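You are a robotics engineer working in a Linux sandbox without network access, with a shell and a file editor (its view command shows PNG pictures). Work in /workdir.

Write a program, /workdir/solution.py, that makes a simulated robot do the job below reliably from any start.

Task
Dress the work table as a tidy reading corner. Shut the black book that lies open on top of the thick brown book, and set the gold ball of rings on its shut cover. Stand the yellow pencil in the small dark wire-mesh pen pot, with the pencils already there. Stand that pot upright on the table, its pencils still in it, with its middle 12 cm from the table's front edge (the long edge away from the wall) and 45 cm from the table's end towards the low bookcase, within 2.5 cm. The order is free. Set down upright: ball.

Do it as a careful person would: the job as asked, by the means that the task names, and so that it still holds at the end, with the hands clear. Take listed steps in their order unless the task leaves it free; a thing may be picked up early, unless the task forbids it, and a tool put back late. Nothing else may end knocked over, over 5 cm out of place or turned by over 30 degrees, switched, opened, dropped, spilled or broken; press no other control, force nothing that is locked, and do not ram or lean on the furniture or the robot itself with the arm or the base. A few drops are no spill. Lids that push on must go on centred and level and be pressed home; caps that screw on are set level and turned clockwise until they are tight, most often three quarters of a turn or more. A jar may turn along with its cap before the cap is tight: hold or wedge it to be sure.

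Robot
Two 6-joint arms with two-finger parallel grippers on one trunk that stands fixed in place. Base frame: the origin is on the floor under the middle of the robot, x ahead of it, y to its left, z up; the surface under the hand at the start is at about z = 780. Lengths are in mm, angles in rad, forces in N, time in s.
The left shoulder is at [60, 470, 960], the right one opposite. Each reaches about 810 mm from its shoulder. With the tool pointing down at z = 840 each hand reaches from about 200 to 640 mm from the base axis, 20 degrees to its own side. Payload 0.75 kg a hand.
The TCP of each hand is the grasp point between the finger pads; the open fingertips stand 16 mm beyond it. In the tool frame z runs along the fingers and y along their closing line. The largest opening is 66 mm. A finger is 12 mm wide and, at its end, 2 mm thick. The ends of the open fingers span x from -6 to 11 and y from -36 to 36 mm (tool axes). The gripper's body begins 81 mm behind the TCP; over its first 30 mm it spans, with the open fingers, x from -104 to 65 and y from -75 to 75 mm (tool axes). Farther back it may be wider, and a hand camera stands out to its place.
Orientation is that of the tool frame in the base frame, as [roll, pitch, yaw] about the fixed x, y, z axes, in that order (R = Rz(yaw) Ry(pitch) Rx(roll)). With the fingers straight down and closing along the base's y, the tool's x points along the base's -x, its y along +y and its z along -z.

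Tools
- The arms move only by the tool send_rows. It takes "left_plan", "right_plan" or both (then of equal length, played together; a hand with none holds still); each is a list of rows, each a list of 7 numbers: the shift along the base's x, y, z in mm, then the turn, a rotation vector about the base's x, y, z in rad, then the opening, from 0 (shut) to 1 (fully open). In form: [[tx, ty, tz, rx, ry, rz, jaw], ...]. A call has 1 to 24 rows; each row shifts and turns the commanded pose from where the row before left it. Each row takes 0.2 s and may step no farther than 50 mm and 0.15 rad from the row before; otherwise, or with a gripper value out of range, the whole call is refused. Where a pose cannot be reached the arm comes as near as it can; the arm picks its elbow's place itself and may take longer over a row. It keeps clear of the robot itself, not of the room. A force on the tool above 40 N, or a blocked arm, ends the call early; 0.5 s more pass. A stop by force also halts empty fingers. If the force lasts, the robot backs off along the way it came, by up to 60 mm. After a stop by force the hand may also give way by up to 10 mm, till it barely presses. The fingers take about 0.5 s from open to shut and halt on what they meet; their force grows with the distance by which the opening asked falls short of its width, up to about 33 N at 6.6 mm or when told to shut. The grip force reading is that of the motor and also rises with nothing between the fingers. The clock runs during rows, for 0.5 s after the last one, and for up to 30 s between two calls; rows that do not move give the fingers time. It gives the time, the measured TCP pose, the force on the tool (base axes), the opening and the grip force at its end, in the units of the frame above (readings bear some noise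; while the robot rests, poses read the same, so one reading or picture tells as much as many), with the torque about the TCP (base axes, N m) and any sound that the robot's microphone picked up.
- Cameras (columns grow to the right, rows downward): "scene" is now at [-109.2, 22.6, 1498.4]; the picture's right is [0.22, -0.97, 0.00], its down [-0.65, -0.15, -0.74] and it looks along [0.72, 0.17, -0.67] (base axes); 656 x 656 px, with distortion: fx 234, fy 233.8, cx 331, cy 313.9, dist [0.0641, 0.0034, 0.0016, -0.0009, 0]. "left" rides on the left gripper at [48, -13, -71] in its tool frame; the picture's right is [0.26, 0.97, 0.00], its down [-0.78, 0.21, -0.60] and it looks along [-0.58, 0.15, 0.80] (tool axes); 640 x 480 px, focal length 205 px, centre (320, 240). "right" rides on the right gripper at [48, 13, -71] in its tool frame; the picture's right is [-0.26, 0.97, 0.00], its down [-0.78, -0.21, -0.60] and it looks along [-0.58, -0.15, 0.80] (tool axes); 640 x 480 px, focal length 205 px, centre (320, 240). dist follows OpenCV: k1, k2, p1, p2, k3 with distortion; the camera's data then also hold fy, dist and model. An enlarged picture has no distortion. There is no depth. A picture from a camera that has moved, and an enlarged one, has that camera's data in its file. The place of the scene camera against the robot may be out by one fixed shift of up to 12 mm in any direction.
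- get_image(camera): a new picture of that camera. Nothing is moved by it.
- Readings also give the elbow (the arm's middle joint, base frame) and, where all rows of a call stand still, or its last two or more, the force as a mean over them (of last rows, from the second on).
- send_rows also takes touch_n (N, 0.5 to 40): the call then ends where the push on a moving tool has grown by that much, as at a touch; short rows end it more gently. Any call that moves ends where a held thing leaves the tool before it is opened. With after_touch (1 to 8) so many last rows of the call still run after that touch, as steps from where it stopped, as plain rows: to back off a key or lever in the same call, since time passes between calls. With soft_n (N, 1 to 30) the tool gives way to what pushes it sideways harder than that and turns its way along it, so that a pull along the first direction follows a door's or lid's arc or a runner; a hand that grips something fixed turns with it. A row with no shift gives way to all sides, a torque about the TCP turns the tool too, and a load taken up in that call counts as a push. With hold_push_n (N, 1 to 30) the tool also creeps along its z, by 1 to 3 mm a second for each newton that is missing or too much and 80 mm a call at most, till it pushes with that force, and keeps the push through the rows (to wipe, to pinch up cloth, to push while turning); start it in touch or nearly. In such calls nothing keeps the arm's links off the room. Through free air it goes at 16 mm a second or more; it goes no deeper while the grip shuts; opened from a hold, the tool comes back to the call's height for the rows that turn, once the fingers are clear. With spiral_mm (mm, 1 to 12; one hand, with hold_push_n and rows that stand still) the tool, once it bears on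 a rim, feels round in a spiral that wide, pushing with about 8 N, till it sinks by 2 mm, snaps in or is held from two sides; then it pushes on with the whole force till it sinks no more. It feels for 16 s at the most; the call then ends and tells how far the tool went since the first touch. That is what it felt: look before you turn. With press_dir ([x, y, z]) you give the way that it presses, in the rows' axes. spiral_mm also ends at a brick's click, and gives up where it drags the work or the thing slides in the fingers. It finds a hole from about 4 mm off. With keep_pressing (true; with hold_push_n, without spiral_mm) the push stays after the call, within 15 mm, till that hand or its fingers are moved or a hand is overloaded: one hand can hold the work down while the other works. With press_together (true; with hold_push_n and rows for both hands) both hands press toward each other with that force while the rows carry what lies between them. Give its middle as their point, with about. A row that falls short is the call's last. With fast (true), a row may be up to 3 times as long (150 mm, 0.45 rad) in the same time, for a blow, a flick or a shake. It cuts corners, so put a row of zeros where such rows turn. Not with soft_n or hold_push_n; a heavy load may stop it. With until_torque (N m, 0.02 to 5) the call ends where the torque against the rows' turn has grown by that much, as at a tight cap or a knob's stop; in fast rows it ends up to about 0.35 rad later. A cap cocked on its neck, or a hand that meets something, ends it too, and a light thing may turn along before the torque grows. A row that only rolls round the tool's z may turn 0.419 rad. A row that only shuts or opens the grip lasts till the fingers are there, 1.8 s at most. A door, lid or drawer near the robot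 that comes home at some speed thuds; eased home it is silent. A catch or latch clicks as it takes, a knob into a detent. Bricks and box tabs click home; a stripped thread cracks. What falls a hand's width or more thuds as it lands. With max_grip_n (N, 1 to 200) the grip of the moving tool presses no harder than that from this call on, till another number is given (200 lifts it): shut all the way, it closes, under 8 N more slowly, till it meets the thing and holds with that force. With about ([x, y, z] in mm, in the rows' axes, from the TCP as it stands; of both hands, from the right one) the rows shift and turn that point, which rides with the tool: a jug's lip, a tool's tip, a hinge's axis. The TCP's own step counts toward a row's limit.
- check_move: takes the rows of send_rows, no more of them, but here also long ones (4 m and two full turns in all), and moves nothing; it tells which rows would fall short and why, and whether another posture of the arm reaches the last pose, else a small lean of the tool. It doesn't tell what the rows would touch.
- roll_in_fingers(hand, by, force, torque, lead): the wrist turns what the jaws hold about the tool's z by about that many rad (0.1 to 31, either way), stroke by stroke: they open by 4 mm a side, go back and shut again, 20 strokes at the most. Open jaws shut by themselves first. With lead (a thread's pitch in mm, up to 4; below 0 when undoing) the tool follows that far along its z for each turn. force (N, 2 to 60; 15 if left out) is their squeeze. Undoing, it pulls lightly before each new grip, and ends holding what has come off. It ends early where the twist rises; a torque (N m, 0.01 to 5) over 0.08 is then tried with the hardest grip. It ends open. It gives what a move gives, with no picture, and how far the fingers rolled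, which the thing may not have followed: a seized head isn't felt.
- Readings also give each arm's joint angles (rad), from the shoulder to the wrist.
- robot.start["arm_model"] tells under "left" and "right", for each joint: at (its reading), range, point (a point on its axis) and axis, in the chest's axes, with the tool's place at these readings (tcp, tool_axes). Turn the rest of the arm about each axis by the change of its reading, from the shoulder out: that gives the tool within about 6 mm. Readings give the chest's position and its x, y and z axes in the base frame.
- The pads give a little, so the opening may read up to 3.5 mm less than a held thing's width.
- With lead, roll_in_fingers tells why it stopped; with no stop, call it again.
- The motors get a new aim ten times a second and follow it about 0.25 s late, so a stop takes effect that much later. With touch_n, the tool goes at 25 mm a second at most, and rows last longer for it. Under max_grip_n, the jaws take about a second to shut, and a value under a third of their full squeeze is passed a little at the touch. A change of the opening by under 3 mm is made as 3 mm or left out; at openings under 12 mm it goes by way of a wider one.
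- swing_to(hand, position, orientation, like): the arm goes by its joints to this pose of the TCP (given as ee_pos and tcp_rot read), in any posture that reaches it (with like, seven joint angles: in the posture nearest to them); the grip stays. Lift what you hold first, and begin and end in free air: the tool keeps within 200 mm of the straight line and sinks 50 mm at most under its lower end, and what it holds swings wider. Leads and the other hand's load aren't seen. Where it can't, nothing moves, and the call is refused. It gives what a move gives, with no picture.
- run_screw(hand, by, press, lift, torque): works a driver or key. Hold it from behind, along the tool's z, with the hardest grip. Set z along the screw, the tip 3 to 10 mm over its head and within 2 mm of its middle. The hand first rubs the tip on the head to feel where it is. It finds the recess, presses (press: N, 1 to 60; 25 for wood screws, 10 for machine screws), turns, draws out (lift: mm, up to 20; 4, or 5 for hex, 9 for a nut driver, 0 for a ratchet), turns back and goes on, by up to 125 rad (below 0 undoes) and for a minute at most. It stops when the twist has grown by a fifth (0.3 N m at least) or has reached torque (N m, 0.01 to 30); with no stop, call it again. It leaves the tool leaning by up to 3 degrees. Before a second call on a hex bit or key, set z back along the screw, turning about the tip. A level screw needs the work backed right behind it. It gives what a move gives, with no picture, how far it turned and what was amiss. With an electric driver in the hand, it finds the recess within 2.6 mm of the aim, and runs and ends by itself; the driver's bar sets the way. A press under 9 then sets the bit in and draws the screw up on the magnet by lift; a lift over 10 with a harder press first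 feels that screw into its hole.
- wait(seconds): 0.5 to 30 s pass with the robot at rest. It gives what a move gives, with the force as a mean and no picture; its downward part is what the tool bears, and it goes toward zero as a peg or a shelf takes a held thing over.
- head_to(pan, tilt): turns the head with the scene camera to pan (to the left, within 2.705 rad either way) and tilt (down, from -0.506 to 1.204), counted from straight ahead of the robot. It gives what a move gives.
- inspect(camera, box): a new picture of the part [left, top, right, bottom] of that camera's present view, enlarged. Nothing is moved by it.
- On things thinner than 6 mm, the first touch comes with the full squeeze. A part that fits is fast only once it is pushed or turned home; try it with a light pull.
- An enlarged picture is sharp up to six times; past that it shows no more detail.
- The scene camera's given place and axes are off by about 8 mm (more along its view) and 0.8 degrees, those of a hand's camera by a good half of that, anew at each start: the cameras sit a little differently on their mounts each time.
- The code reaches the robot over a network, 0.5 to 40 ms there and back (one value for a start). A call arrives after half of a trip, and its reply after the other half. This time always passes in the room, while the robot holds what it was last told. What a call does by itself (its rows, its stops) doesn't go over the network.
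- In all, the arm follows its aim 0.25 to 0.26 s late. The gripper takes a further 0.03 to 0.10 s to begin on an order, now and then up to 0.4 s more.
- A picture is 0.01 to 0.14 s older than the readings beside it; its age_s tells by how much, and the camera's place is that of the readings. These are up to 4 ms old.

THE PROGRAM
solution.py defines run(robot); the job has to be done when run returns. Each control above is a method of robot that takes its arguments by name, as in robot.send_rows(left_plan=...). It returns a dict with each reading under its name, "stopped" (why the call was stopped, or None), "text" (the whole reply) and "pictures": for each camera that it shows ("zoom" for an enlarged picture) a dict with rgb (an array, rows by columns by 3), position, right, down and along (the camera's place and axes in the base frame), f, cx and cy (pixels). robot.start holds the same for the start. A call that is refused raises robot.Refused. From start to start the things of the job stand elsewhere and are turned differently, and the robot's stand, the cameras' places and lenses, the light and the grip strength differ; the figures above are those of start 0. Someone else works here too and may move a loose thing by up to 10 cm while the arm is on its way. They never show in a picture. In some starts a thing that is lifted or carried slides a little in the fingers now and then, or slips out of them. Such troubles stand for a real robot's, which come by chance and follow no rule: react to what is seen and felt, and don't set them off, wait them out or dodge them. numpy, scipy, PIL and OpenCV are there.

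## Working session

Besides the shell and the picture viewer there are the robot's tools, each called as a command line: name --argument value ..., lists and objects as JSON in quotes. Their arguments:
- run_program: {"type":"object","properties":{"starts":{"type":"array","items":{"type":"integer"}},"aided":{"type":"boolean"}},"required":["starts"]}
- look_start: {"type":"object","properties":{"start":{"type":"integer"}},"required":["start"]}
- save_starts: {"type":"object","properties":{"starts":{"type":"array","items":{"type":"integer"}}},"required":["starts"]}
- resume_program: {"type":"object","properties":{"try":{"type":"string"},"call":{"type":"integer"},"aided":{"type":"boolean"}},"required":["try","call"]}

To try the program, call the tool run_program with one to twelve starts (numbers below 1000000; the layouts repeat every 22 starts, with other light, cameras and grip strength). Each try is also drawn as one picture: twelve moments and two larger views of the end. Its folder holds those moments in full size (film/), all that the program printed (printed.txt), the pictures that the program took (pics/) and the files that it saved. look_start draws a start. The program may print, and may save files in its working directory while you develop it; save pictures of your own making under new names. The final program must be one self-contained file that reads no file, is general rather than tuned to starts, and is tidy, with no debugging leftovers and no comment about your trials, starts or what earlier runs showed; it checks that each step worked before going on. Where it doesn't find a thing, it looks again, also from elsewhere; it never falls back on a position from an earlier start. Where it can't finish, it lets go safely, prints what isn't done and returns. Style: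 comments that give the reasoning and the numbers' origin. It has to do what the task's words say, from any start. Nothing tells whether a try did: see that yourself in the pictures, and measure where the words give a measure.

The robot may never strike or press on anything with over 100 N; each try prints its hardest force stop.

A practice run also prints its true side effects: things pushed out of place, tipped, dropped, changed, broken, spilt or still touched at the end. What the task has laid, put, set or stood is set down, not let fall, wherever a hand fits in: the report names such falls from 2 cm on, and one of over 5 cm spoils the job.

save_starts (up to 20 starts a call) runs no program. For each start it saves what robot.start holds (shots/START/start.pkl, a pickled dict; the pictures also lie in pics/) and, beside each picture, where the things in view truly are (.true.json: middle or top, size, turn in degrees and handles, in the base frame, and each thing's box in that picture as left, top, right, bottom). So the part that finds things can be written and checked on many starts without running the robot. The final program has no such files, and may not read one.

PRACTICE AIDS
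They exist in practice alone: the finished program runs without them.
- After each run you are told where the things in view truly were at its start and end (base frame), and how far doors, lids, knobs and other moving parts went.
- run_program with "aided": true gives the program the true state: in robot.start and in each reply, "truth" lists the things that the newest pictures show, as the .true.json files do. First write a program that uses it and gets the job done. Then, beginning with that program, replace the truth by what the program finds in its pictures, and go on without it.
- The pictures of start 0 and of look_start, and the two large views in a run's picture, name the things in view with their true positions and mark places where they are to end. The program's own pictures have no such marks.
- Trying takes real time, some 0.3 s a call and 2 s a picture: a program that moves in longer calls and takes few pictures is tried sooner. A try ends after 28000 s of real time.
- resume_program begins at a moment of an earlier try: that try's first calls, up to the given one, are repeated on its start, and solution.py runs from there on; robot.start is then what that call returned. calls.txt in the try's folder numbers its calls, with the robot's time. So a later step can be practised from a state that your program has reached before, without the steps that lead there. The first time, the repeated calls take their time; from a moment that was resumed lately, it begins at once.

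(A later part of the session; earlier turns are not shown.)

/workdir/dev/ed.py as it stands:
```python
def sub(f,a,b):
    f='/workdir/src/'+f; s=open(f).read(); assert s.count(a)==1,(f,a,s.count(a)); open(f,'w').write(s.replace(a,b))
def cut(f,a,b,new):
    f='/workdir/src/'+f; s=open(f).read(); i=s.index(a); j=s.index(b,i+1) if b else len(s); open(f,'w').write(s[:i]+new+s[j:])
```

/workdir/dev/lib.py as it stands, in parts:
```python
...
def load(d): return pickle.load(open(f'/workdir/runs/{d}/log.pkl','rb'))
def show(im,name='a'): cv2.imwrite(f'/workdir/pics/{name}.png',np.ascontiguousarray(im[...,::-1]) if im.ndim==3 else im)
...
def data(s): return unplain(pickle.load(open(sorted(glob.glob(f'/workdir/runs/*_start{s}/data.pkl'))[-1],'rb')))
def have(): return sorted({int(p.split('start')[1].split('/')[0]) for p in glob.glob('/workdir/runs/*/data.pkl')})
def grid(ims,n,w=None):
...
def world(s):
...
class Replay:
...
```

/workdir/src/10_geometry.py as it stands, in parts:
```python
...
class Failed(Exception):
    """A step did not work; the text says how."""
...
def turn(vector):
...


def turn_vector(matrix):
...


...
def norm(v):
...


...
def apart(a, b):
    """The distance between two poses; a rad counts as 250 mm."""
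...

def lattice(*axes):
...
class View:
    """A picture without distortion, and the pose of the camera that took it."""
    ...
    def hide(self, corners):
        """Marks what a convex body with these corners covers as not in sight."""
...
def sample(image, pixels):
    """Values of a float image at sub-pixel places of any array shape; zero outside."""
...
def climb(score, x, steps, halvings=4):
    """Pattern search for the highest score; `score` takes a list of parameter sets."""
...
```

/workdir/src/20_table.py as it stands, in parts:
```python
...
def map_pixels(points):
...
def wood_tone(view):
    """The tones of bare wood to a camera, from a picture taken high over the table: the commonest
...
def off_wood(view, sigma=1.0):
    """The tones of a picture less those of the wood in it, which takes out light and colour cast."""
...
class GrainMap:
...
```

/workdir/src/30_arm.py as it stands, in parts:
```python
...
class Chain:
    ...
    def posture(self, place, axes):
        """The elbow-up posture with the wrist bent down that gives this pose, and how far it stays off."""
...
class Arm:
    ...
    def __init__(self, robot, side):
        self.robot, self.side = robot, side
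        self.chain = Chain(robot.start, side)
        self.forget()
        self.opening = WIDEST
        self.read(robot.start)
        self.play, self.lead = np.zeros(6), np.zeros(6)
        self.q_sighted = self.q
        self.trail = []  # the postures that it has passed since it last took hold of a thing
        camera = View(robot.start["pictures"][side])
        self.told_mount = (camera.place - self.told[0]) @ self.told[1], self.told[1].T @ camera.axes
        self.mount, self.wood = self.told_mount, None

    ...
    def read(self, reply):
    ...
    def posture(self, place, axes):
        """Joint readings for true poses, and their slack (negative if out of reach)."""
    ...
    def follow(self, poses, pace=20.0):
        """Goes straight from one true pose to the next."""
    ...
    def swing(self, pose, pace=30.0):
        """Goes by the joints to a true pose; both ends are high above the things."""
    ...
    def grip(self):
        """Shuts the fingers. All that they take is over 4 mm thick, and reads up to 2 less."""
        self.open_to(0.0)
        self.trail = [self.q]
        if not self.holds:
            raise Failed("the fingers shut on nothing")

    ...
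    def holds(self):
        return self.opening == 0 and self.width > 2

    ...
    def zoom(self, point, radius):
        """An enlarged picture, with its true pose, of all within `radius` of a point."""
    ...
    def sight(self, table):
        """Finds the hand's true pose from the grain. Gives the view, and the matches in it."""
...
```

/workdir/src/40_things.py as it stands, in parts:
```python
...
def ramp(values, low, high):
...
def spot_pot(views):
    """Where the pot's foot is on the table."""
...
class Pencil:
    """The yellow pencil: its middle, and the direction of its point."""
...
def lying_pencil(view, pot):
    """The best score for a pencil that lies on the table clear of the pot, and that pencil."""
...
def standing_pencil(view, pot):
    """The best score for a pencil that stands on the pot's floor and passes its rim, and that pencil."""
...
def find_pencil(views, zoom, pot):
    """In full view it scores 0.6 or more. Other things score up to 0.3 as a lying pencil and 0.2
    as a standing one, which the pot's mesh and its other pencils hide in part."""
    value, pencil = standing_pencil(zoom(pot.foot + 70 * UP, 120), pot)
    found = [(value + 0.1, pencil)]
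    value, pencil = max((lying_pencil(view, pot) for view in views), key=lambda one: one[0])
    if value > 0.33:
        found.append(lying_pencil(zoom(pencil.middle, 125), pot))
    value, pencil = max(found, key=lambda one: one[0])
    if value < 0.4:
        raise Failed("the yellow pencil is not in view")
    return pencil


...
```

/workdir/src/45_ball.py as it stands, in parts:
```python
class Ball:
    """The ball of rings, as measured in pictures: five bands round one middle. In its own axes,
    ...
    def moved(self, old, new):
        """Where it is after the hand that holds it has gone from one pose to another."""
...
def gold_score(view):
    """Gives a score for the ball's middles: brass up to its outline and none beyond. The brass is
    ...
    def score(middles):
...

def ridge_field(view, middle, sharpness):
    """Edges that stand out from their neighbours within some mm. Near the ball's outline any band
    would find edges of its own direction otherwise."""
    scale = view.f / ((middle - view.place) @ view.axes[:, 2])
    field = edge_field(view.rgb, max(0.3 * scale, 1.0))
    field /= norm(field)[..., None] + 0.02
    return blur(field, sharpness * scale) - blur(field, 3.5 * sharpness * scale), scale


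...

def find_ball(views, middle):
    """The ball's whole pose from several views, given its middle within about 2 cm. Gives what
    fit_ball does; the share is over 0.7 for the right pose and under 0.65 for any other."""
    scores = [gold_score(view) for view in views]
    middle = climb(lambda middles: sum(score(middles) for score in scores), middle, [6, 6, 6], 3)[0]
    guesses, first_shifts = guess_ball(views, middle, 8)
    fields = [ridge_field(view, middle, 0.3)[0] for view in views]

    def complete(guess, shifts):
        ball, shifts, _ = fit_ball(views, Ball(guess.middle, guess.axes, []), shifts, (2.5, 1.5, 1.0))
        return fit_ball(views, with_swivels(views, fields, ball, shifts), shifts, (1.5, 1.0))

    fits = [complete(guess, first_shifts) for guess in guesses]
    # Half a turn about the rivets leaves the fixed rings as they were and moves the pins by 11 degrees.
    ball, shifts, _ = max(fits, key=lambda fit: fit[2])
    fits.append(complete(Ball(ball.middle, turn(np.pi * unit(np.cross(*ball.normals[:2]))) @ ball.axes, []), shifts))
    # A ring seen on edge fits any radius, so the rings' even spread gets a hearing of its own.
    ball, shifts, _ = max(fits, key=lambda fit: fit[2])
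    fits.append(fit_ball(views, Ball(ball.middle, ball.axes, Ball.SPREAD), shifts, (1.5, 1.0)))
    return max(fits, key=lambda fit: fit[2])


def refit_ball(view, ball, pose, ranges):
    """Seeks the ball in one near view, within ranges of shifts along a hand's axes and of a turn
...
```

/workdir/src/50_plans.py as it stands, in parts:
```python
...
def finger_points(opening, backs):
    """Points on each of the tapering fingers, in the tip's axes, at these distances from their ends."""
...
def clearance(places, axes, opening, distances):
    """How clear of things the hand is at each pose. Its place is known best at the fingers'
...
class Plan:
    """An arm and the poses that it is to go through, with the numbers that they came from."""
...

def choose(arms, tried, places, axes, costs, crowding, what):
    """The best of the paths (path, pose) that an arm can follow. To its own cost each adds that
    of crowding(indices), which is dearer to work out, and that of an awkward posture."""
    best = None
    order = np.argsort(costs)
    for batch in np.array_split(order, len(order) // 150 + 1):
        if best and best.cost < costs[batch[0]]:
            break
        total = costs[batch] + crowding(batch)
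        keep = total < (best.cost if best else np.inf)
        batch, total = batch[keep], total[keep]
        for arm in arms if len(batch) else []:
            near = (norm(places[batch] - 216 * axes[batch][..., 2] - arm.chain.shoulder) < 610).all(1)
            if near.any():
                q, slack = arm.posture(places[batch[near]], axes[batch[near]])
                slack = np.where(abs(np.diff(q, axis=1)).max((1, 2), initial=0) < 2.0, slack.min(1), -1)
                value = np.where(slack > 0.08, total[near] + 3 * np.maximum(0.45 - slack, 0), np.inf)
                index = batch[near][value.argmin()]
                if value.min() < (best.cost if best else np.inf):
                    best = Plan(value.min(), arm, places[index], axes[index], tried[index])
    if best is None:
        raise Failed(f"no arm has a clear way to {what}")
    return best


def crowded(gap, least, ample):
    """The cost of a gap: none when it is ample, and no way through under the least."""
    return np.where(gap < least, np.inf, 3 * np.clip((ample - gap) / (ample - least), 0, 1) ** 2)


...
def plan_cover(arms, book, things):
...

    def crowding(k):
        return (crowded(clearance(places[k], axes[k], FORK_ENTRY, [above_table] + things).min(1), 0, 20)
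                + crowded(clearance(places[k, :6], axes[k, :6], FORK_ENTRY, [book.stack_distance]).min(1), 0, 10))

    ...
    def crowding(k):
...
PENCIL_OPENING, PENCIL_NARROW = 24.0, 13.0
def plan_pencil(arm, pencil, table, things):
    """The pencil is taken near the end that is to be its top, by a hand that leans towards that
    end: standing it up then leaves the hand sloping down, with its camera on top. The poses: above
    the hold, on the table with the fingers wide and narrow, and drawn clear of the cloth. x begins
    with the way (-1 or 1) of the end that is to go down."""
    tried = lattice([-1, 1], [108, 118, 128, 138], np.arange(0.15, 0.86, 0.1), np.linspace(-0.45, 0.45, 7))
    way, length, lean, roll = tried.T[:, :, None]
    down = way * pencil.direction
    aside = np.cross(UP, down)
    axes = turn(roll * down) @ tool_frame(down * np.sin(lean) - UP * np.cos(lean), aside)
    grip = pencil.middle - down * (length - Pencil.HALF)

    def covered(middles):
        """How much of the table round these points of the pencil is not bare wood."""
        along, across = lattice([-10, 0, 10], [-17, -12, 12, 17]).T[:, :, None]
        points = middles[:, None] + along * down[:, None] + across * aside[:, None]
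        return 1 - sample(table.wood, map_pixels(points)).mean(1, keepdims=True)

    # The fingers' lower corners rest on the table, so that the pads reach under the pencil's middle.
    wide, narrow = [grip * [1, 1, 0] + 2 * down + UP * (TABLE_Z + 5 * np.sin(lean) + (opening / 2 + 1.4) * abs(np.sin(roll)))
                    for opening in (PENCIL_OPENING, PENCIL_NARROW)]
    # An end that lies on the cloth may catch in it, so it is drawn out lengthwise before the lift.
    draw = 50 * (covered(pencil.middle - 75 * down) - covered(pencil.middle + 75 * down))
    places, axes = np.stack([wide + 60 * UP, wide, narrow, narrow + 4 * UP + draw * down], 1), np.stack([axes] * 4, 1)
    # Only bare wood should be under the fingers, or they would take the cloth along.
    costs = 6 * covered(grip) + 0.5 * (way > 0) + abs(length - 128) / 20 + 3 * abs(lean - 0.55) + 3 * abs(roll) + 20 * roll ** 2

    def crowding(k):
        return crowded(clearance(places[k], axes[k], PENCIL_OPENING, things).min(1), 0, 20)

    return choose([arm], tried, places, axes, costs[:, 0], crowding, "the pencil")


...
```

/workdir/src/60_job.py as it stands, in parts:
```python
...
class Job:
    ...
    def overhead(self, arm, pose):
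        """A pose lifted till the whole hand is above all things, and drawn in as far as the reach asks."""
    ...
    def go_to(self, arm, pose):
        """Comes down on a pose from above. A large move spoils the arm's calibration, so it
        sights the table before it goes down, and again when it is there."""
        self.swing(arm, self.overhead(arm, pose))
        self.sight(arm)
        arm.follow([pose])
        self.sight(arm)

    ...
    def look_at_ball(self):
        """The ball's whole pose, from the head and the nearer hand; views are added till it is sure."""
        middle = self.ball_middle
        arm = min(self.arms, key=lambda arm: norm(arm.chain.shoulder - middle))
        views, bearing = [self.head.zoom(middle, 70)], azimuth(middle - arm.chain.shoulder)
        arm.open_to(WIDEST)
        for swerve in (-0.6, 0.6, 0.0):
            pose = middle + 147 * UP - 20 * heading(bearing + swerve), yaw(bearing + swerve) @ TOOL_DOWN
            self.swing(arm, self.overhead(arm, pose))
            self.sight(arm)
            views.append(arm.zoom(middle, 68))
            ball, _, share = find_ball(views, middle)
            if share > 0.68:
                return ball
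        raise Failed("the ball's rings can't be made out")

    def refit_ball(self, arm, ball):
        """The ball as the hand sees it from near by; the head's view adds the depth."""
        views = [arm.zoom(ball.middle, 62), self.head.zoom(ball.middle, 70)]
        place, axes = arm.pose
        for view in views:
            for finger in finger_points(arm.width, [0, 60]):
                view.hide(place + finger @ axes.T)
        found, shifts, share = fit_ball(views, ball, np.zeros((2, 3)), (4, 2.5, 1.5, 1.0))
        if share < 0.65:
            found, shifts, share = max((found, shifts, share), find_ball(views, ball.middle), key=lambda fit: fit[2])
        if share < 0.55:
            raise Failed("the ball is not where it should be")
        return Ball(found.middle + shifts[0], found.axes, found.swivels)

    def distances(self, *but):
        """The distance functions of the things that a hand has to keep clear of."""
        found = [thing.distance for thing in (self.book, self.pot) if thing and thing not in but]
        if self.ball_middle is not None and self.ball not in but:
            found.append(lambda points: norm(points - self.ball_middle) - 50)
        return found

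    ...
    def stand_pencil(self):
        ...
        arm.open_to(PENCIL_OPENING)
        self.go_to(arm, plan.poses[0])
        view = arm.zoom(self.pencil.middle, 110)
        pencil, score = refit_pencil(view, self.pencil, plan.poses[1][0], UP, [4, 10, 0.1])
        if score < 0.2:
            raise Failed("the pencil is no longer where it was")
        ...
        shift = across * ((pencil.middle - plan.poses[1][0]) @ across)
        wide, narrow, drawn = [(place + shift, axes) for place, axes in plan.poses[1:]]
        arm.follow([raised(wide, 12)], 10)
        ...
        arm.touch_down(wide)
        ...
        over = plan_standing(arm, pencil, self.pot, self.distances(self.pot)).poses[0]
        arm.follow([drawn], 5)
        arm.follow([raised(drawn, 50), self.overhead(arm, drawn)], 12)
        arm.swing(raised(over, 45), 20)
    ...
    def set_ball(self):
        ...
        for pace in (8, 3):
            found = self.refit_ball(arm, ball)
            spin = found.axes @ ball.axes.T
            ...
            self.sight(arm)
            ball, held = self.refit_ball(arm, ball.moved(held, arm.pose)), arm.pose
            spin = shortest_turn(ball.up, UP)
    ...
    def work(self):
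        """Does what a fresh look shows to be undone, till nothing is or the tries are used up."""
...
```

resume_program --try "015_start27" --call 133

```text
start 27: the program ran to its end; ended at 181 s after 7 calls; force stops 0; side effects: yellow pencil is still touched; picture: runs/019_start27/film.png
truly, at the start (base frame, mm): pencil middle [537.0, 259.0, 786.0], turned 55.0 degrees; pen pot middle [530.0, 100.0, 829.0], turned -90.0 degrees; cover of marsh and meadowsweet middle [348.0, -101.0, 852.0], turned to 169.5 degrees (shut 0.0, open 185.0); ring ball ornament middle [277.0, -237.0, 829.0], turned 129.0 degrees; book middle [479.0, -101.0, 825.0], turned -90.0 degrees; work table top top [616.0, -50.0, 780.0], turned -90.0 degrees; inner swivel ring middle [277.0, -237.0, 829.0], turned to 0.4 degrees (shut 0.0, open 360.0); middle swivel ring middle [277.0, -237.0, 829.0], turned to 0.0 degrees (shut 0.0, open 360.0); outer swivel ring middle [277.0, -237.0, 829.0], turned to 0.4 degrees (shut 0.0, open 360.0); pages of marsh and meadowsweet middle [477.0, -101.0, 833.0], turned to -0.0 degrees (shut 0.0, open 180.0); cover of the far side of the moor middle [474.0, -100.0, 819.0], turned to -0.0 degrees (shut 0.0, open 185.0); pages of the far side of the moor middle [468.0, -100.0, 809.0], turned to -0.0 degrees (shut 0.0, open 180.0); pencil middle [520.0, 84.0, 857.0], turned -91.0 degrees; pencil middle [533.0, 83.0, 856.0], turned -99.0 degrees; loan card middle [530.0, -310.0, 781.0], turned -96.0 degrees
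truly, at the end (base frame, mm): pencil middle [534.0, 260.0, 814.0], turned 54.0 degrees; pen pot middle [320.0, 196.0, 829.0], turned -94.0 degrees; cover of marsh and meadowsweet middle [486.0, -92.0, 837.0], turned to -0.0 degrees (shut 0.0, open 185.0); ring ball ornament middle [277.0, -237.0, 829.0], turned 129.0 degrees; book middle [482.0, -92.0, 825.0], turned -90.0 degrees; work table top top [616.0, -50.0, 780.0], turned -90.0 degrees; microfibre cloth middle [625.0, 475.0, 784.0], its own corners [[456.0, 655.0, 783.0], [452.0, 328.0, 786.0], [771.0, 308.0, 783.0], [782.0, 634.0, 789.0]], 100% lying open; pencil middle [323.0, 179.0, 856.0], turned -104.0 degrees; pencil middle [314.0, 181.0, 856.0], turned -101.0 degrees; marble bookend middle [900.0, 275.0, 847.0], turned 90.0 degrees; book middle [906.0, 222.0, 894.0], turned 89.0 degrees; book middle [901.0, 191.0, 882.0], turned 89.0 degrees; pages of tides and harbours middle [904.0, 209.0, 894.0], turned to -0.0 degrees (shut 0.0, open 180.0); pages of a year of bread middle [899.0, 181.0, 882.0], turned to -0.0 degrees (shut 0.0, open 180.0); cover of tides and harbours middle [910.0, 201.0, 894.0], turned to -0.0 degrees (shut 0.0, open 185.0); cover of a year of bread middle [905.0, 175.0, 882.0], turned to -0.0 degrees (shut 0.0, open 185.0)
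truly, parts that move: cover of marsh and meadowsweet turns from 0 (shut) to 185 (open) degrees: 169.5 at the start, -0 to 169.5 on the way, -0 at the end; inner swivel ring turns from 0 (shut) to 360 (open) degrees: 0.4 at the start, 0.4 to 0.4 on the way, 0.4 at the end; middle swivel ring turns from 0 (shut) to 360 (open) degrees: 0 at the start, 0 to 0 on the way, 0 at the end; outer swivel ring turns from 0 (shut) to 360 (open) degrees: 0.4 at the start, 0.4 to 0.4 on the way, 0.4 at the end; pages of marsh and meadowsweet turns from 0 (shut) to 180 (open) degrees: -0 at the start, -0 to -0 on the way, -0 at the end; cover of the far side of the moor turns from 0 (shut) to 185 (open) degrees: -0 at the start, -0 to -0 on the way, -0 at the end; pages of the far side of the moor turns from 0 (shut) to 180 (open) degrees: -0 at the start, -0 to -0 on the way, -0 at the end; pages of tides and harbours turns from 0 (shut) to 180 (open) degrees: -0 at the start, -0 to -0 on the way, -0 at the end
up [561.8, 297.6, 800.6] 5.9 None
up [561.4, 297.6, 813.9] 5.9 None
up [561.7, 297.5, 826.7] 5.9 None
```

```bash
cd /workdir && python - <<'E'
import cv2,numpy as np
a=cv2.imread('pics/a.png'); b=cv2.imread('runs/019_start27/seq.png')
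a=cv2.resize(a,(400,300),interpolation=cv2.INTER_AREA)
cv2.imwrite('pics/a.png',np.hstack([a,b]))
E
```

```text
(no output)
```

View /workdir/pics/a.png

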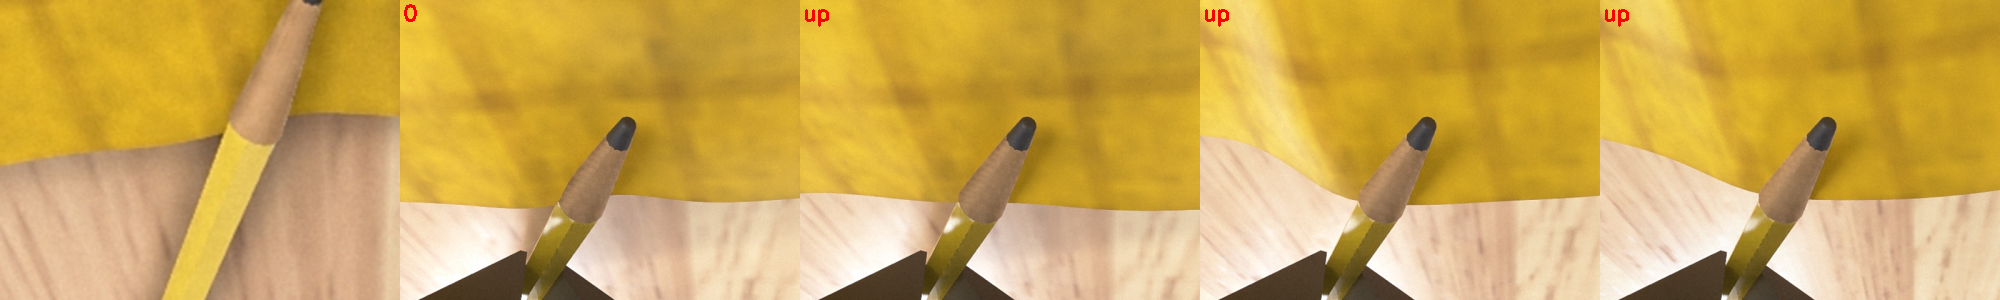

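```bash
cd /workdir && cat > solution.py <<'E'
import numpy as np, cv2
def run(robot):
    ims=[]
    def shot(t):
        a=cv2.resize(robot.inspect(camera='left',box=[220,40,500,250])['pictures']['zoom']['rgb'],(280,210),interpolation=cv2.INTER_AREA)
        cv2.putText(a,t,(3,20),0,.7,(255,0,0),2); ims.append(a)
    u=np.array([.574,.819,0]); s=np.array([-.819,.574,0]); z=np.array([0,0,1.]); O=np.zeros(3)
    def go(t,*rows,**k):
        r=robot.send_rows(left_plan=[[*map(float,a),*map(float,b),0] for a,b in rows],**k); print(t,r['left_ee_pos'],r['left_tcp_rot'],r['left_gripper_width'],r['stopped']); shot(t)
    shot('0')
    go('pitch',*[(O,s*.05)]*4,about=[-4.8,-6.8,-13.6])
    go('draw',*[(-u*4.5,O)]*5)
    go('draw',*[(-u*4.5,O)]*5)
    go('up',(z*20,O),(z*20,O))
    cv2.imwrite('seq.png',np.hstack(ims)[...,::-1])
E
```

```text
(no output)
```

resume_program --try "015_start27" --call 133

```text
start 27: the program ran to its end; ended at 184 s after 9 calls; force stops 0; side effects: yellow pencil is still touched; picture: runs/020_start27/film.png
truly, at the start (base frame, mm): pencil middle [537.0, 259.0, 786.0], turned 55.0 degrees; pen pot middle [530.0, 100.0, 829.0], turned -90.0 degrees; cover of marsh and meadowsweet middle [348.0, -101.0, 852.0], turned to 169.5 degrees (shut 0.0, open 185.0); ring ball ornament middle [277.0, -237.0, 829.0], turned 129.0 degrees; book middle [479.0, -101.0, 825.0], turned -90.0 degrees; work table top top [616.0, -50.0, 780.0], turned -90.0 degrees; inner swivel ring middle [277.0, -237.0, 829.0], turned to 0.4 degrees (shut 0.0, open 360.0); middle swivel ring middle [277.0, -237.0, 829.0], turned to 0.0 degrees (shut 0.0, open 360.0); outer swivel ring middle [277.0, -237.0, 829.0], turned to 0.4 degrees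 (shut 0.0, open 360.0); pages of marsh and meadowsweet middle [477.0, -101.0, 833.0], turned to -0.0 degrees (shut 0.0, open 180.0); cover of the far side of the moor middle [474.0, -100.0, 819.0], turned to -0.0 degrees (shut 0.0, open 185.0); pages of the far side of the moor middle [468.0, -100.0, 809.0], turned to -0.0 degrees (shut 0.0, open 180.0); pencil middle [520.0, 84.0, 857.0], turned -91.0 degrees; pencil middle [533.0, 83.0, 856.0], turned -99.0 degrees; loan card middle [530.0, -310.0, 781.0], turned -96.0 degrees
truly, at the end (base frame, mm): pencil middle [509.0, 222.0, 815.0], turned 54.0 degrees; pen pot middle [320.0, 196.0, 829.0], turned -94.0 degrees; cover of marsh and meadowsweet middle [486.0, -92.0, 837.0], turned to -0.0 degrees (shut 0.0, open 185.0); ring ball ornament middle [277.0, -237.0, 829.0], turned 129.0 degrees; book middle [482.0, -92.0, 825.0], turned -90.0 degrees; work table top top [616.0, -50.0, 780.0], turned -90.0 degrees; microfibre cloth middle [621.0, 468.0, 783.0], its own corners [[456.0, 650.0, 783.0], [447.0, 324.0, 786.0], [767.0, 300.0, 783.0], [780.0, 625.0, 789.0]], 100% lying open; pencil middle [323.0, 179.0, 856.0], turned -104.0 degrees; pencil middle [314.0, 181.0, 856.0], turned -101.0 degrees; pages of marsh and meadowsweet middle [480.0, -92.0, 833.0], turned to -0.0 degrees (shut 0.0, open 180.0); marble bookend middle [900.0, 275.0, 847.0], turned 90.0 degrees; cover of the far side of the moor middle [474.0, -100.0, 819.0], turned to -0.0 degrees (shut 0.0, open 185.0); pages of the far side of the moor middle [468.0, -100.0, 809.0], turned to -0.0 degrees (shut 0.0, open 180.0); book middle [470.0, -100.0, 790.0], turned -90.0 degrees; book middle [901.0, 191.0, 882.0], turned 89.0 degrees; pages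 of a year of bread middle [899.0, 181.0, 882.0], turned to -0.0 degrees (shut 0.0, open 180.0)
truly, parts that move: cover of marsh and meadowsweet turns from 0 (shut) to 185 (open) degrees: 169.5 at the start, -0 to 169.5 on the way, -0 at the end; inner swivel ring turns from 0 (shut) to 360 (open) degrees: 0.4 at the start, 0.4 to 0.4 on the way, 0.4 at the end; middle swivel ring turns from 0 (shut) to 360 (open) degrees: 0 at the start, 0 to 0 on the way, 0 at the end; outer swivel ring turns from 0 (shut) to 360 (open) degrees: 0.4 at the start, 0.4 to 0.4 on the way, 0.4 at the end; pages of marsh and meadowsweet turns from 0 (shut) to 180 (open) degrees: -0 at the start, -0 to -0 on the way, -0 at the end; cover of the far side of the moor turns from 0 (shut) to 185 (open) degrees: -0 at the start, -0 to -0 on the way, -0 at the end; pages of the far side of the moor turns from 0 (shut) to 180 (open) degrees: -0 at the start, -0 to -0 on the way, -0 at the end; pages of tides and harbours turns from 0 (shut) to 180 (open) degrees: -0 at the start, -0 to -0 on the way, -0 at the end
pitch [567.4, 295.9, 800.5] [3.075, 0.75, 0.855] 5.9 None
draw [559.0, 288.3, 798.1] [3.077, 0.756, 0.876] 5.3 None
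draw [545.9, 269.9, 798.0] [3.082, 0.756, 0.878] 5.3 None
up [538.6, 262.2, 822.5] [3.103, 0.764, 0.876] 5.3 None
```

View /workdir/runs/020_start27/seq.png

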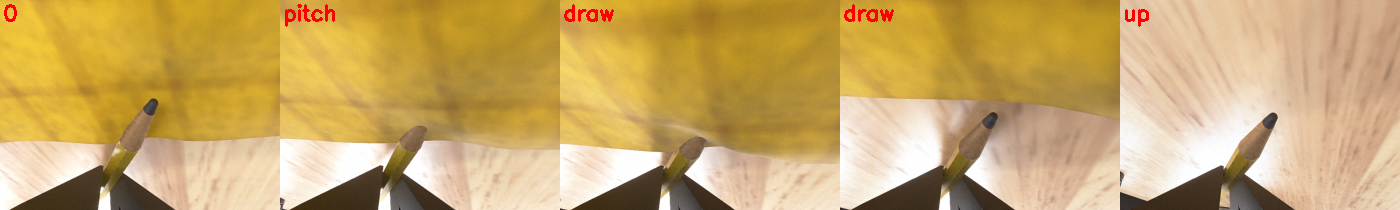

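```bash
cd /workdir && cat > dev/q.py <<'E'
exec(open('/workdir/dev/lib.py').read())
for s in have():
    d=data(s); w=wood_tone(d['sweep'][2])
    for v in d['sweep']: v.wood=w
    table=GrainMap(d['sweep']); pot=Pot(spot_pot(d['sweep']),None)
    val,p=max((lying_pencil(v,pot) for v in d['sweep']),key=lambda x:x[0])
    if p is None: print(s,'none'); continue
    aside=np.cross(UP,p.direction); along,across=lattice([-10,0,10],[-17,-12,12,17]).T[:,:,None]
    print(s,round(val,2),[round(float(1-sample(table.wood,map_pixels(p.middle+(e+along)*p.direction+across*aside)).mean()),2) for e in (-75,75)],end=' | ')
E
python dev/q.py
```

```text
0 0.73 [0.0, 0.0] | 2 0.69 [0.05, 0.05] | 3 0.63 [0.0, 0.0] | 5 0.51 [0.0, 0.76] | 12 0.69 [0.01, 0.08] | 16 0.81 [0.0, 0.48] | 19 0.62 [0.0, 0.0] | 
```

```bash
cd /workdir && for d in 015_start30 015_start38 015_start27; do grep find_ball runs/$d/dev.txt | tail -5; echo; done; python - <<'E'
exec(open('/workdir/dev/lib.py').read())
import glob
for d in sorted(glob.glob('/workdir/runs/01[345]_*')):
    d=d.split('/')[-1]
    try: L=load(d)
    except Exception: continue
    w=[]
    last=None
    for c,k,r in L:
        if c=='send_rows':
            s='left' if 'left_plan' in k else 'right'; j=k[s+'_plan'][-1][6]
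            if j==0: w.append(r[s+'_gripper_width'])
    print(d,sorted(set(w)))
E
```

```text
166 find_ball 2 [ 347.2 -303.6  830.1] tilt 0.3 share 0.83
220 find_ball 2 [ 527.6 -157.3  883.2] tilt 62.0 share 0.40
224 find_ball 3 [ 529.8 -156.8  881.2] tilt 147.9 share 0.43
228 find_ball 4 [ 527.5 -156.7  886.3] tilt 0.4 share 0.82

175 find_ball 2 [317.2 -78.2 832.5] tilt 0.3 share 0.78
230 find_ball 2 [ 503.4 -131.   896.3] tilt 83.2 share 0.49
234 find_ball 3 [ 513.6 -130.6  886.4] tilt 0.4 share 0.83
264 find_ball 2 [ 512.3 -132.3  897.5] tilt 37.2 share 0.49
268 find_ball 3 [ 513.6 -130.6  886.3] tilt 0.4 share 0.81

394 find_ball 2 [479.9 -77.5 900.4] tilt 147.3 share 0.34
418 find_ball 2 [ 293.8 -223.3  831.2] tilt 37.6 share 0.87
476 find_ball 2 [491.8 -72.9 875.8] tilt 98.0 share 0.42
480 find_ball 3 [481.2 -73.4 890. ] tilt 148.0 share 0.55
484 find_ball 4 [481.3 -73.2 887.4] tilt 0.2 share 0.74

013_start12 [5.4, 5.5, 5.8, 6.0, 6.5, 9.0]
013_start2 [4.2, 4.5, 5.9, 9.0]
013_start3 []
014_start14 [5.1, 5.3, 9.0]
014_start19 [0.0, 4.4, 6.1, 8.8]
014_start3 [4.1, 5.9, 9.0]
014_start5 [3.2, 5.8]
015_start27 [2.2, 5.3, 5.6, 5.9, 9.0]
015_start30 [5.6, 5.9, 6.2, 7.0, 9.0]
015_start31 [5.0, 5.5, 6.0]
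015_start38 [4.5, 4.8, 6.0, 9.0]
```

```bash
cd /workdir && cat > dev/q.py <<'E'
exec(open('/workdir/dev/lib.py').read())
S=[]
_f=find_ball
def find_ball(views,middle):
    r=_f(views,middle)
    if sys._getframe(1).f_code.co_name=='look_at_ball' and r[2]>0.68:
        S.append((d,[dict(v.__dict__) for v in views],middle,(r[0].middle,r[0].axes,r[0].swivels)))
    return r
for d in sys.argv[1:]:
    r=Replay(d); j=Job(r)
    try: j.work()
    except End as e: print('end',e)
pickle.dump(S,open('/workdir/dev/looks.pkl','wb'))
E
python dev/q.py 015_start30 015_start38 015_start27 >/dev/null 2>&1
cat > dev/q2.py <<'E'
exec(open('/workdir/dev/lib.py').read())
S=pickle.load(open('/workdir/dev/looks.pkl','rb'))
def mk(x):
    v=View.__new__(View); v.__dict__.update(x); return v
ims=[]
for d,vs,m,b in S:
    vs=[mk(v) for v in vs]; b=Ball(*b); sc=[gold_score(v) for v in vs[:2]]
    f=lambda M:sum(s(M) for s in sc)
    print(d,len(vs),b.middle,'spot',m-b.middle,'3d',climb(f,m,[6,6,6],3)[0]-b.middle,'2d',climb(f,m,[6,6,0],3)[0]-b.middle,'hand',climb(sc[1],m,[6,6,0],3)[0]-b.middle)
    if m[2]>860:
        for v in vs[:2]:
            red,yellow,light=np.moveaxis(off_wood(v,0.7),-1,0)
            gold=(ramp(yellow-0.25*light,0.12,0.2)*ramp(yellow,-0.1,-0.04)*ramp(-yellow,-0.8,-0.55)*ramp(red,-0.15,-0.08))
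            ims+=[v.rgb,np.repeat((gold*255).astype(np.uint8)[...,None],3,2)]
show(grid([cv2.resize(i,(320,240)) for i in ims],4))
E
python dev/q2.py
```

```text
015_start30 2 [ 347.2 -303.6  830.1] spot [ 0.8 -0.4 -1.6] 3d [-2.2  1.1  3.6] 2d [ 1.5  0.3 -1.6] hand [ 0.   1.1 -1.6]
015_start30 4 [ 527.5 -156.7  886.3] spot [-1.5 -0.3  1.2] 3d [-1.5  0.5 -1.8] 2d [0.7 0.5 1.2] hand [0.7 0.5 1.2]
015_start38 2 [317.2 -78.2 832.5] spot [ 0.8  1.2 -4. ] 3d [ 0.1  1.2 -0.3] 2d [ 0.8  1.2 -4. ] hand [ 0.8  0.4 -4. ]
015_start38 3 [ 513.6 -130.6  886.4] spot [-0.6 -0.4  1.1] 3d [-5.8 -0.4  7.8] 2d [-1.3  0.3  1.1] hand [-0.6 -0.4  1.1]
015_start38 3 [ 513.6 -130.6  886.3] spot [-0.6 -0.4  1.2] 3d [-6.6 -0.4  8.7] 2d [-1.3  0.3  1.2] hand [-0.6  0.3  1.2]
015_start27 2 [ 279.  -218.1  831.7] spot [-0.  -0.9 -3.2] 3d [-0.  -0.9 -1. ] 2d [ 0.7 -0.9 -3.2] hand [ 1.5 -0.9 -3.2]
015_start27 2 [ 282.6 -214.9  829.5] spot [ 0.4 -0.1 -1. ] 3d [-0.4 -0.1  0.5] 2d [ 0.4 -0.9 -1. ] hand [ 1.9 -0.1 -1. ]
015_start27 2 [ 283.4 -215.8  829.3] spot [ 0.6 -0.2 -0.8] 3d [-0.2 -0.2  0.7] 2d [ 0.6 -0.2 -0.8] hand [ 2.1  0.5 -0.8]
015_start27 2 [ 285.8 -214.3  829.2] spot [ 1.2  0.3 -0.7] 3d [-0.3 -0.4  0.8] 2d [ 0.4 -0.4 -0.7] hand [ 1.9  0.3 -0.7]
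015_start27 2 [ 291.4 -218.   830.9] spot [ 0.6  0.  -2.4] 3d [-0.2  0.  -0.1] 2d [ 0.6 -0.7 -2.4] hand [ 0.6 -0.7 -2.4]
015_start27 2 [ 293.9 -223.3  831.2] spot [ 1.1  0.3 -2.7] 3d [-0.4 -0.4 -0.4] 2d [ 1.9  0.3 -2.7] hand [ 1.9  0.3 -2.7]
015_start27 4 [481.3 -73.2 887.3] spot [1.7 0.2 0.2] 3d [ 9.2  0.9 -8.8] 2d [3.2 2.4 0.2] hand [6.9 0.2 0.2]
```

View /workdir/pics/a.png

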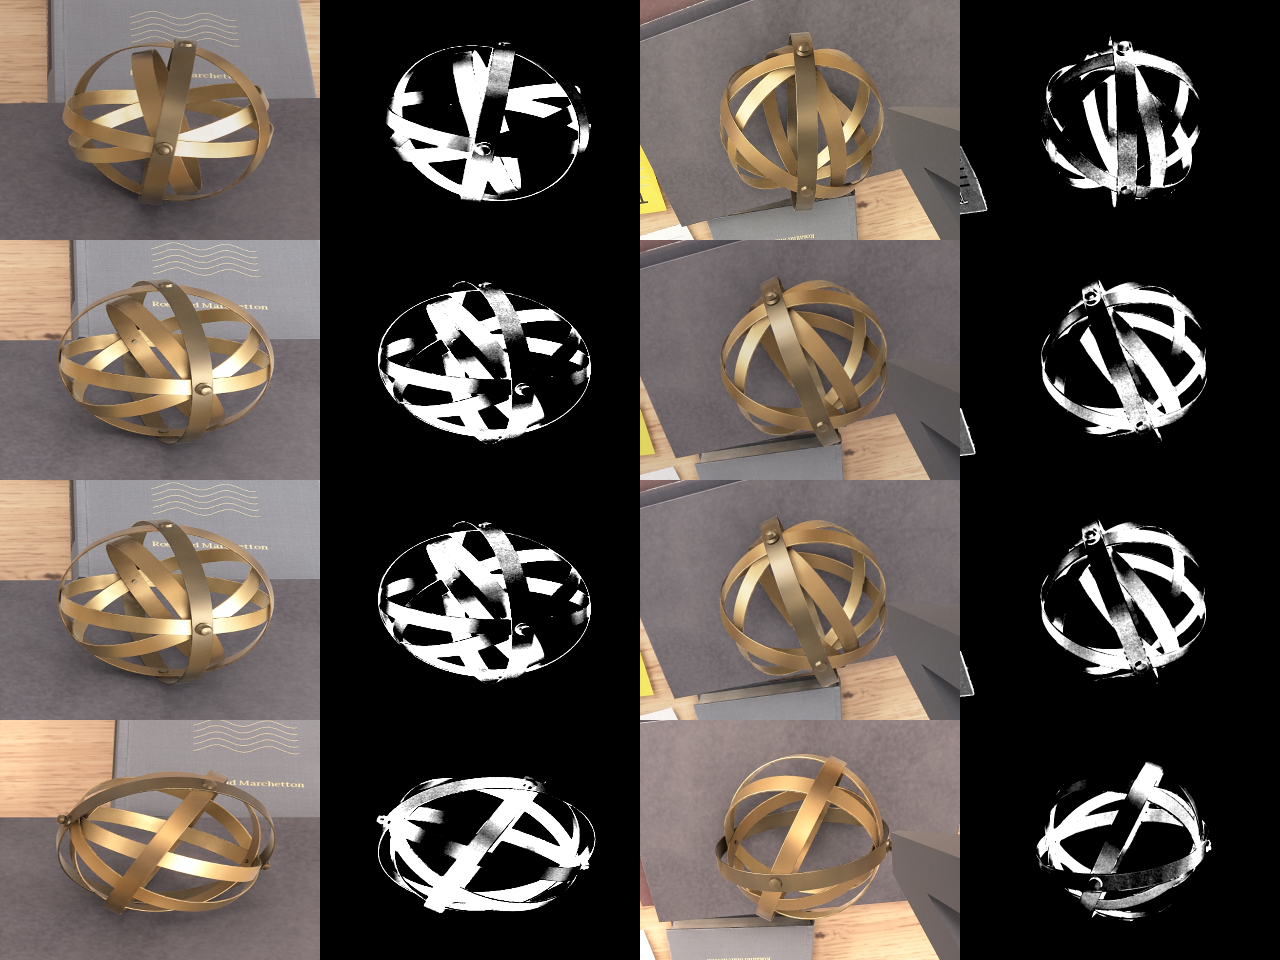

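```bash
cd /workdir && cat > dev/q2.py <<'E'
exec(open('/workdir/dev/lib.py').read())
import inspect
S=pickle.load(open('/workdir/dev/looks.pkl','rb'))
def mk(x):
    v=View.__new__(View); v.__dict__.update(x); return v
src=inspect.getsource(find_ball).replace('    middle = climb(','    _ = (lambda *a:[0])(').replace('def find_ball','def fb0'); exec(src)
for d,vs,m,b in S:
    vs=[mk(v) for v in vs][:2]; b=Ball(*b); t=f'{d} {b.middle[2]:.0f}'
    for dz in (-1.5,0,1.5):
        f,s,sh=fb0(vs,m+dz*UP); t+=f' | {np.degrees(norm(turn_vector(f.axes@b.axes.T))):.0f} {sh:.2f}'
    print(t,flush=True)
E
python dev/q2.py
```

```text
015_start30 830 | 0 0.83 | 0 0.83 | 0 0.83
015_start30 886 | 0 0.83 | 0 0.83 | 0 0.83
015_start38 833 | 0 0.79 | 0 0.79 | 0 0.79
015_start38 886 | 0 0.82 | 0 0.82 | 0 0.81
015_start38 886 | 0 0.82 | 0 0.81 | 0 0.81
015_start27 832 | 0 0.83 | 0 0.84 | 0 0.84
015_start27 830 | 0 0.84 | 0 0.84 | 0 0.83
015_start27 829 | 0 0.86 | 0 0.86 | 0 0.86
015_start27 829 | 0 0.87 | 0 0.87 | 0 0.87
015_start27 831 | 0 0.85 | 0 0.85 | 0 0.84
015_start27 831 | 0 0.86 | 0 0.86 | 0 0.86
015_start27 887 | 180 0.64 | 0 0.77 | 0 0.76
```

```bash
cd /workdir && cat > dev/e.py <<'E'
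exec(open('/workdir/dev/ed.py').read())
# ball
sub('45_ball.py','''def find_ball(views, middle):
    """The ball's whole pose from several views, given its middle within about 2 cm. Gives what
    fit_ball does; the share is over 0.7 for the right pose and under 0.65 for any other."""
    scores = [gold_score(view) for view in views]
    middle = climb(lambda middles: sum(score(middles) for score in scores), middle, [6, 6, 6], 3)[0]
''','''def find_ball(views, middle):
    """The ball's whole pose from several views, given its middle within about 4 mm. Gives what
    fit_ball does; the share is over 0.7 for the right pose and under 0.65 for any other."""
''')
sub('45_ball.py','''def ridge_field(''','''def centre_ball(views, middle):
    """The middle near a given one on which several views agree best."""
    scores = [gold_score(view) for view in views]
    return climb(lambda middles: sum(score(middles) for score in scores), middle, [6, 6, 6], 3)[0]


def ridge_field(''')
sub('60_job.py','''            ball, _, share = find_ball(views, middle)
            if share > 0.68:
                return ball
''','''            for guess in (middle, centre_ball(views, middle)):
                ball, _, share = find_ball(views, guess)
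                if share > 0.68:
                    return ball
''')
cut('60_job.py','    def refit_ball(self, arm, ball):','    def distances(self, *but):','''    def ball_at_hand(self, arm, ball):
        """The ball as the hand sees it from near by. If held, it may have slid or swung in the pinch."""
        view, (place, axes) = arm.zoom(ball.middle, 62), arm.pose
        for finger in finger_points(arm.width, [0, 60]):
            view.hide(place + finger @ axes.T)
        return refit_ball(view, ball, arm.pose, (8, 0, 6, 0.5) if arm.holds else (10, 10, 10, 0))

''')
sub('60_job.py','found = self.refit_ball(arm, ball)','found = self.ball_at_hand(arm, ball)')
sub('60_job.py','self.refit_ball(arm, ball.moved(held, arm.pose))','self.ball_at_hand(arm, ball.moved(held, arm.pose))')
# holds
sub('30_arm.py','All that they take is over 4 mm thick, and reads up to 2 less.','Empty, they read 0; the thinnest thing, the pot\'s wall, reads 2 or more.')
sub('30_arm.py','self.opening == 0 and self.width > 2','self.opening == 0 and self.width > 1')
# standing pencil
sub('40_things.py','''    value, pencil = standing_pencil(zoom(pot.foot + 70 * UP, 120), pot)
    found = [(value + 0.1, pencil)]
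''','''    value, pencil = standing_pencil(zoom(pot.foot + 70 * UP, 120), pot)
    if value > 0.5:
        return pencil  # seen against the table, it might also pass for one that lies behind the pot
    found = [(value + 0.1, pencil)]
''')
# snag
sub('50_plans.py','''the hold, on the table with the fingers wide and narrow, and drawn clear of the cloth. x begins
    with the way (-1 or 1) of the end that is to go down."""''','''the hold, on the table with the fingers wide and narrow, tipped, and drawn clear of the cloth.
    x begins with the way (-1 or 1) of the end that is to go down."""''')
cut('50_plans.py','    # An end that lies on the cloth may catch','    # Only bare wood should','''    # An end that lies on the cloth may be snagged in it, and would lift it. That end is tipped
    # 8 down and drawn out lengthwise, so that the table wipes the cloth off.
    snag = 1.0 * (covered(pencil.middle - 75 * down) > 0.3) - (covered(pencil.middle + 75 * down) > 0.3)
    tipped = turn(aside * 8 * abs(snag) / (length - (1 + snag) * Pencil.HALF)) @ axes
    places = np.stack([wide + 60 * UP, wide, narrow, narrow, narrow + 45 * snag * down], 1)
    axes = np.stack([axes] * 3 + [tipped] * 2, 1)
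''')
sub('60_job.py','wide, narrow, drawn = [','wide, narrow, tipped, drawn = [')
sub('60_job.py','''        arm.follow([drawn], 5)
''','''        if apart(narrow, drawn) > 1:
            arm.follow([tipped], 12)
            arm.follow([drawn], 5)
''')
# vary the plan
sub('30_arm.py','''        self.trail = []  #''','''        self.approaches = []  # the poses from which it has gone for a thing
        self.trail = []  #''')
sub('60_job.py','''        self.swing(arm, self.overhead(arm, pose))
        self.sight(arm)
        arm.follow([pose])''','''        arm.approaches.append(pose)
        self.swing(arm, self.overhead(arm, pose))
        self.sight(arm)
        arm.follow([pose])''')
cut('50_plans.py','def choose(','def crowded(','''def choose(arms, tried, places, axes, costs, crowding, what):
    """The best of the paths (path, pose) that an arm can follow. To its own cost each adds that of
    crowding(indices), which is dearer to work out, of an awkward posture and of having failed."""
    best = None
    order = np.argsort(costs)
    for batch in np.array_split(order, len(order) // 150 + 1):
        if best and best.cost < costs[batch[0]]:
            break
        total = costs[batch] + crowding(batch)
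        for arm in arms:
            near = (norm(places[batch] - 216 * axes[batch][..., 2] - arm.chain.shoulder) < 610).all(1)
            near &= total < (best.cost if best else np.inf)
            k = batch[near]
            if not len(k):
                continue
            q, slack = arm.posture(places[k], axes[k])
            slack = np.where(abs(np.diff(q, axis=1)).max((1, 2)) < 2.0, slack.min(1), -1)
            value = np.where(slack > 0.08, total[near] + 3 * np.maximum(0.45 - slack, 0), np.inf)
            for place, frame in arm.approaches:
                value += (norm(places[k, 0] - place) < 30) & (norm(turn_vector(axes[k, 0] @ frame.T)) < 0.3)
            if value.min() < (best.cost if best else np.inf):
                index = k[value.argmin()]
                best = Plan(value.min(), arm, places[index], axes[index], tried[index])
    if best is None:
        raise Failed(f"no arm has a clear way to {what}")
    return best


''')
E
python dev/e.py && sed -i "s/^_spy(None,'fit_ball'.*/_spy(None,'refit_ball',lambda r,v,b,p,x:f'{(r.middle-b.middle)@p[1]} {np.degrees(turn_vector(r.axes@b.axes.T))@p[1]}')/" dev/full.py && ./mk full && cat > dev/q.py <<'E'
exec(open('/workdir/dev/lib.py').read())
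for s in (5,16,0):
    d=data(s); w=wood_tone(d['sweep'][2])
    for v in d['sweep']: v.wood=w
    table=GrainMap(d['sweep']); arms,book,pot,pencil,ball,goal=world(s)
    val,p=max((lying_pencil(v,pot) for v in d['sweep']),key=lambda x:x[0])
    for n in range(3):
        pl=plan_pencil(arms[0],p,table,[book.distance]); arms[0].approaches.append(pl.poses[0])
        q=p.moved(pl.poses[2],pl.poses[3])
        print(s,pl.x.round(2).tolist(),round(pl.cost,1),q.ends[:,2]-p.ends[:,2],(pl.poses[4][0]-pl.poses[2][0])@p.direction)
E
python dev/q.py
```

```text
ok 2062 lines
5 [1.0, 128.0, 0.55, -0.0] 0.7 [ 2.9 -7.9] -44.99999999999999
5 [1.0, 128.0, 0.25, -0.0] 1.5 [ 2.9 -7.9] -44.99999999999999
5 [-1.0, 128.0, 0.35, -0.0] 1.6 [22.7 -8.4] -45.00000000000002
16 [-1.0, 128.0, 0.45, 0.15] 2.6 [22.8 -8.3] -44.999999999999986
16 [-1.0, 128.0, 0.15, 0.15] 3.3 [22.7 -8.4] -44.999999999999986
16 [-1.0, 128.0, 0.45, 0.15] 3.6 [22.8 -8.3] -44.999999999999986
0 [-1.0, 128.0, 0.55, -0.0] 0.0 [0. 0.] 0.0
0 [-1.0, 128.0, 0.25, -0.0] 0.9 [0. 0.] 0.0
0 [-1.0, 128.0, 0.55, -0.0] 1.0 [0. 0.] 0.0
```

```bash
cd /workdir && cat > dev/e.py <<'E'
exec(open('/workdir/dev/ed.py').read())
cut('50_plans.py','    # Only bare wood should','    def crowding(k):\n        return crowded(clearance(places[k], axes[k], PENCIL_OPENING, things).min(1), 0, 20)','''    # Only bare wood should be under the fingers, or they would take the cloth along. The pinch
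    # can press a snagged end down only from near by. Point up is how the other pencils stand.
    costs = (6 * covered(grip) + 2 * (snag < 0) + 0.5 * (way > 0) + abs(length - 128) / 20
             + 3 * abs(lean - 0.55) + 3 * abs(roll) + 20 * roll ** 2)

''')
E
python dev/e.py && ./mk full && python dev/q.py | head -3
```

```text
ok 2064 lines
5 [-1.0, 128.0, 0.35, -0.0] 1.6 [22.7 -8.4] -45.00000000000002
5 [-1.0, 128.0, 0.35, -0.0] 2.6 [22.7 -8.4] -45.00000000000002
5 [1.0, 128.0, 0.55, -0.0] 2.7 [ 2.9 -7.9] -44.99999999999999
```

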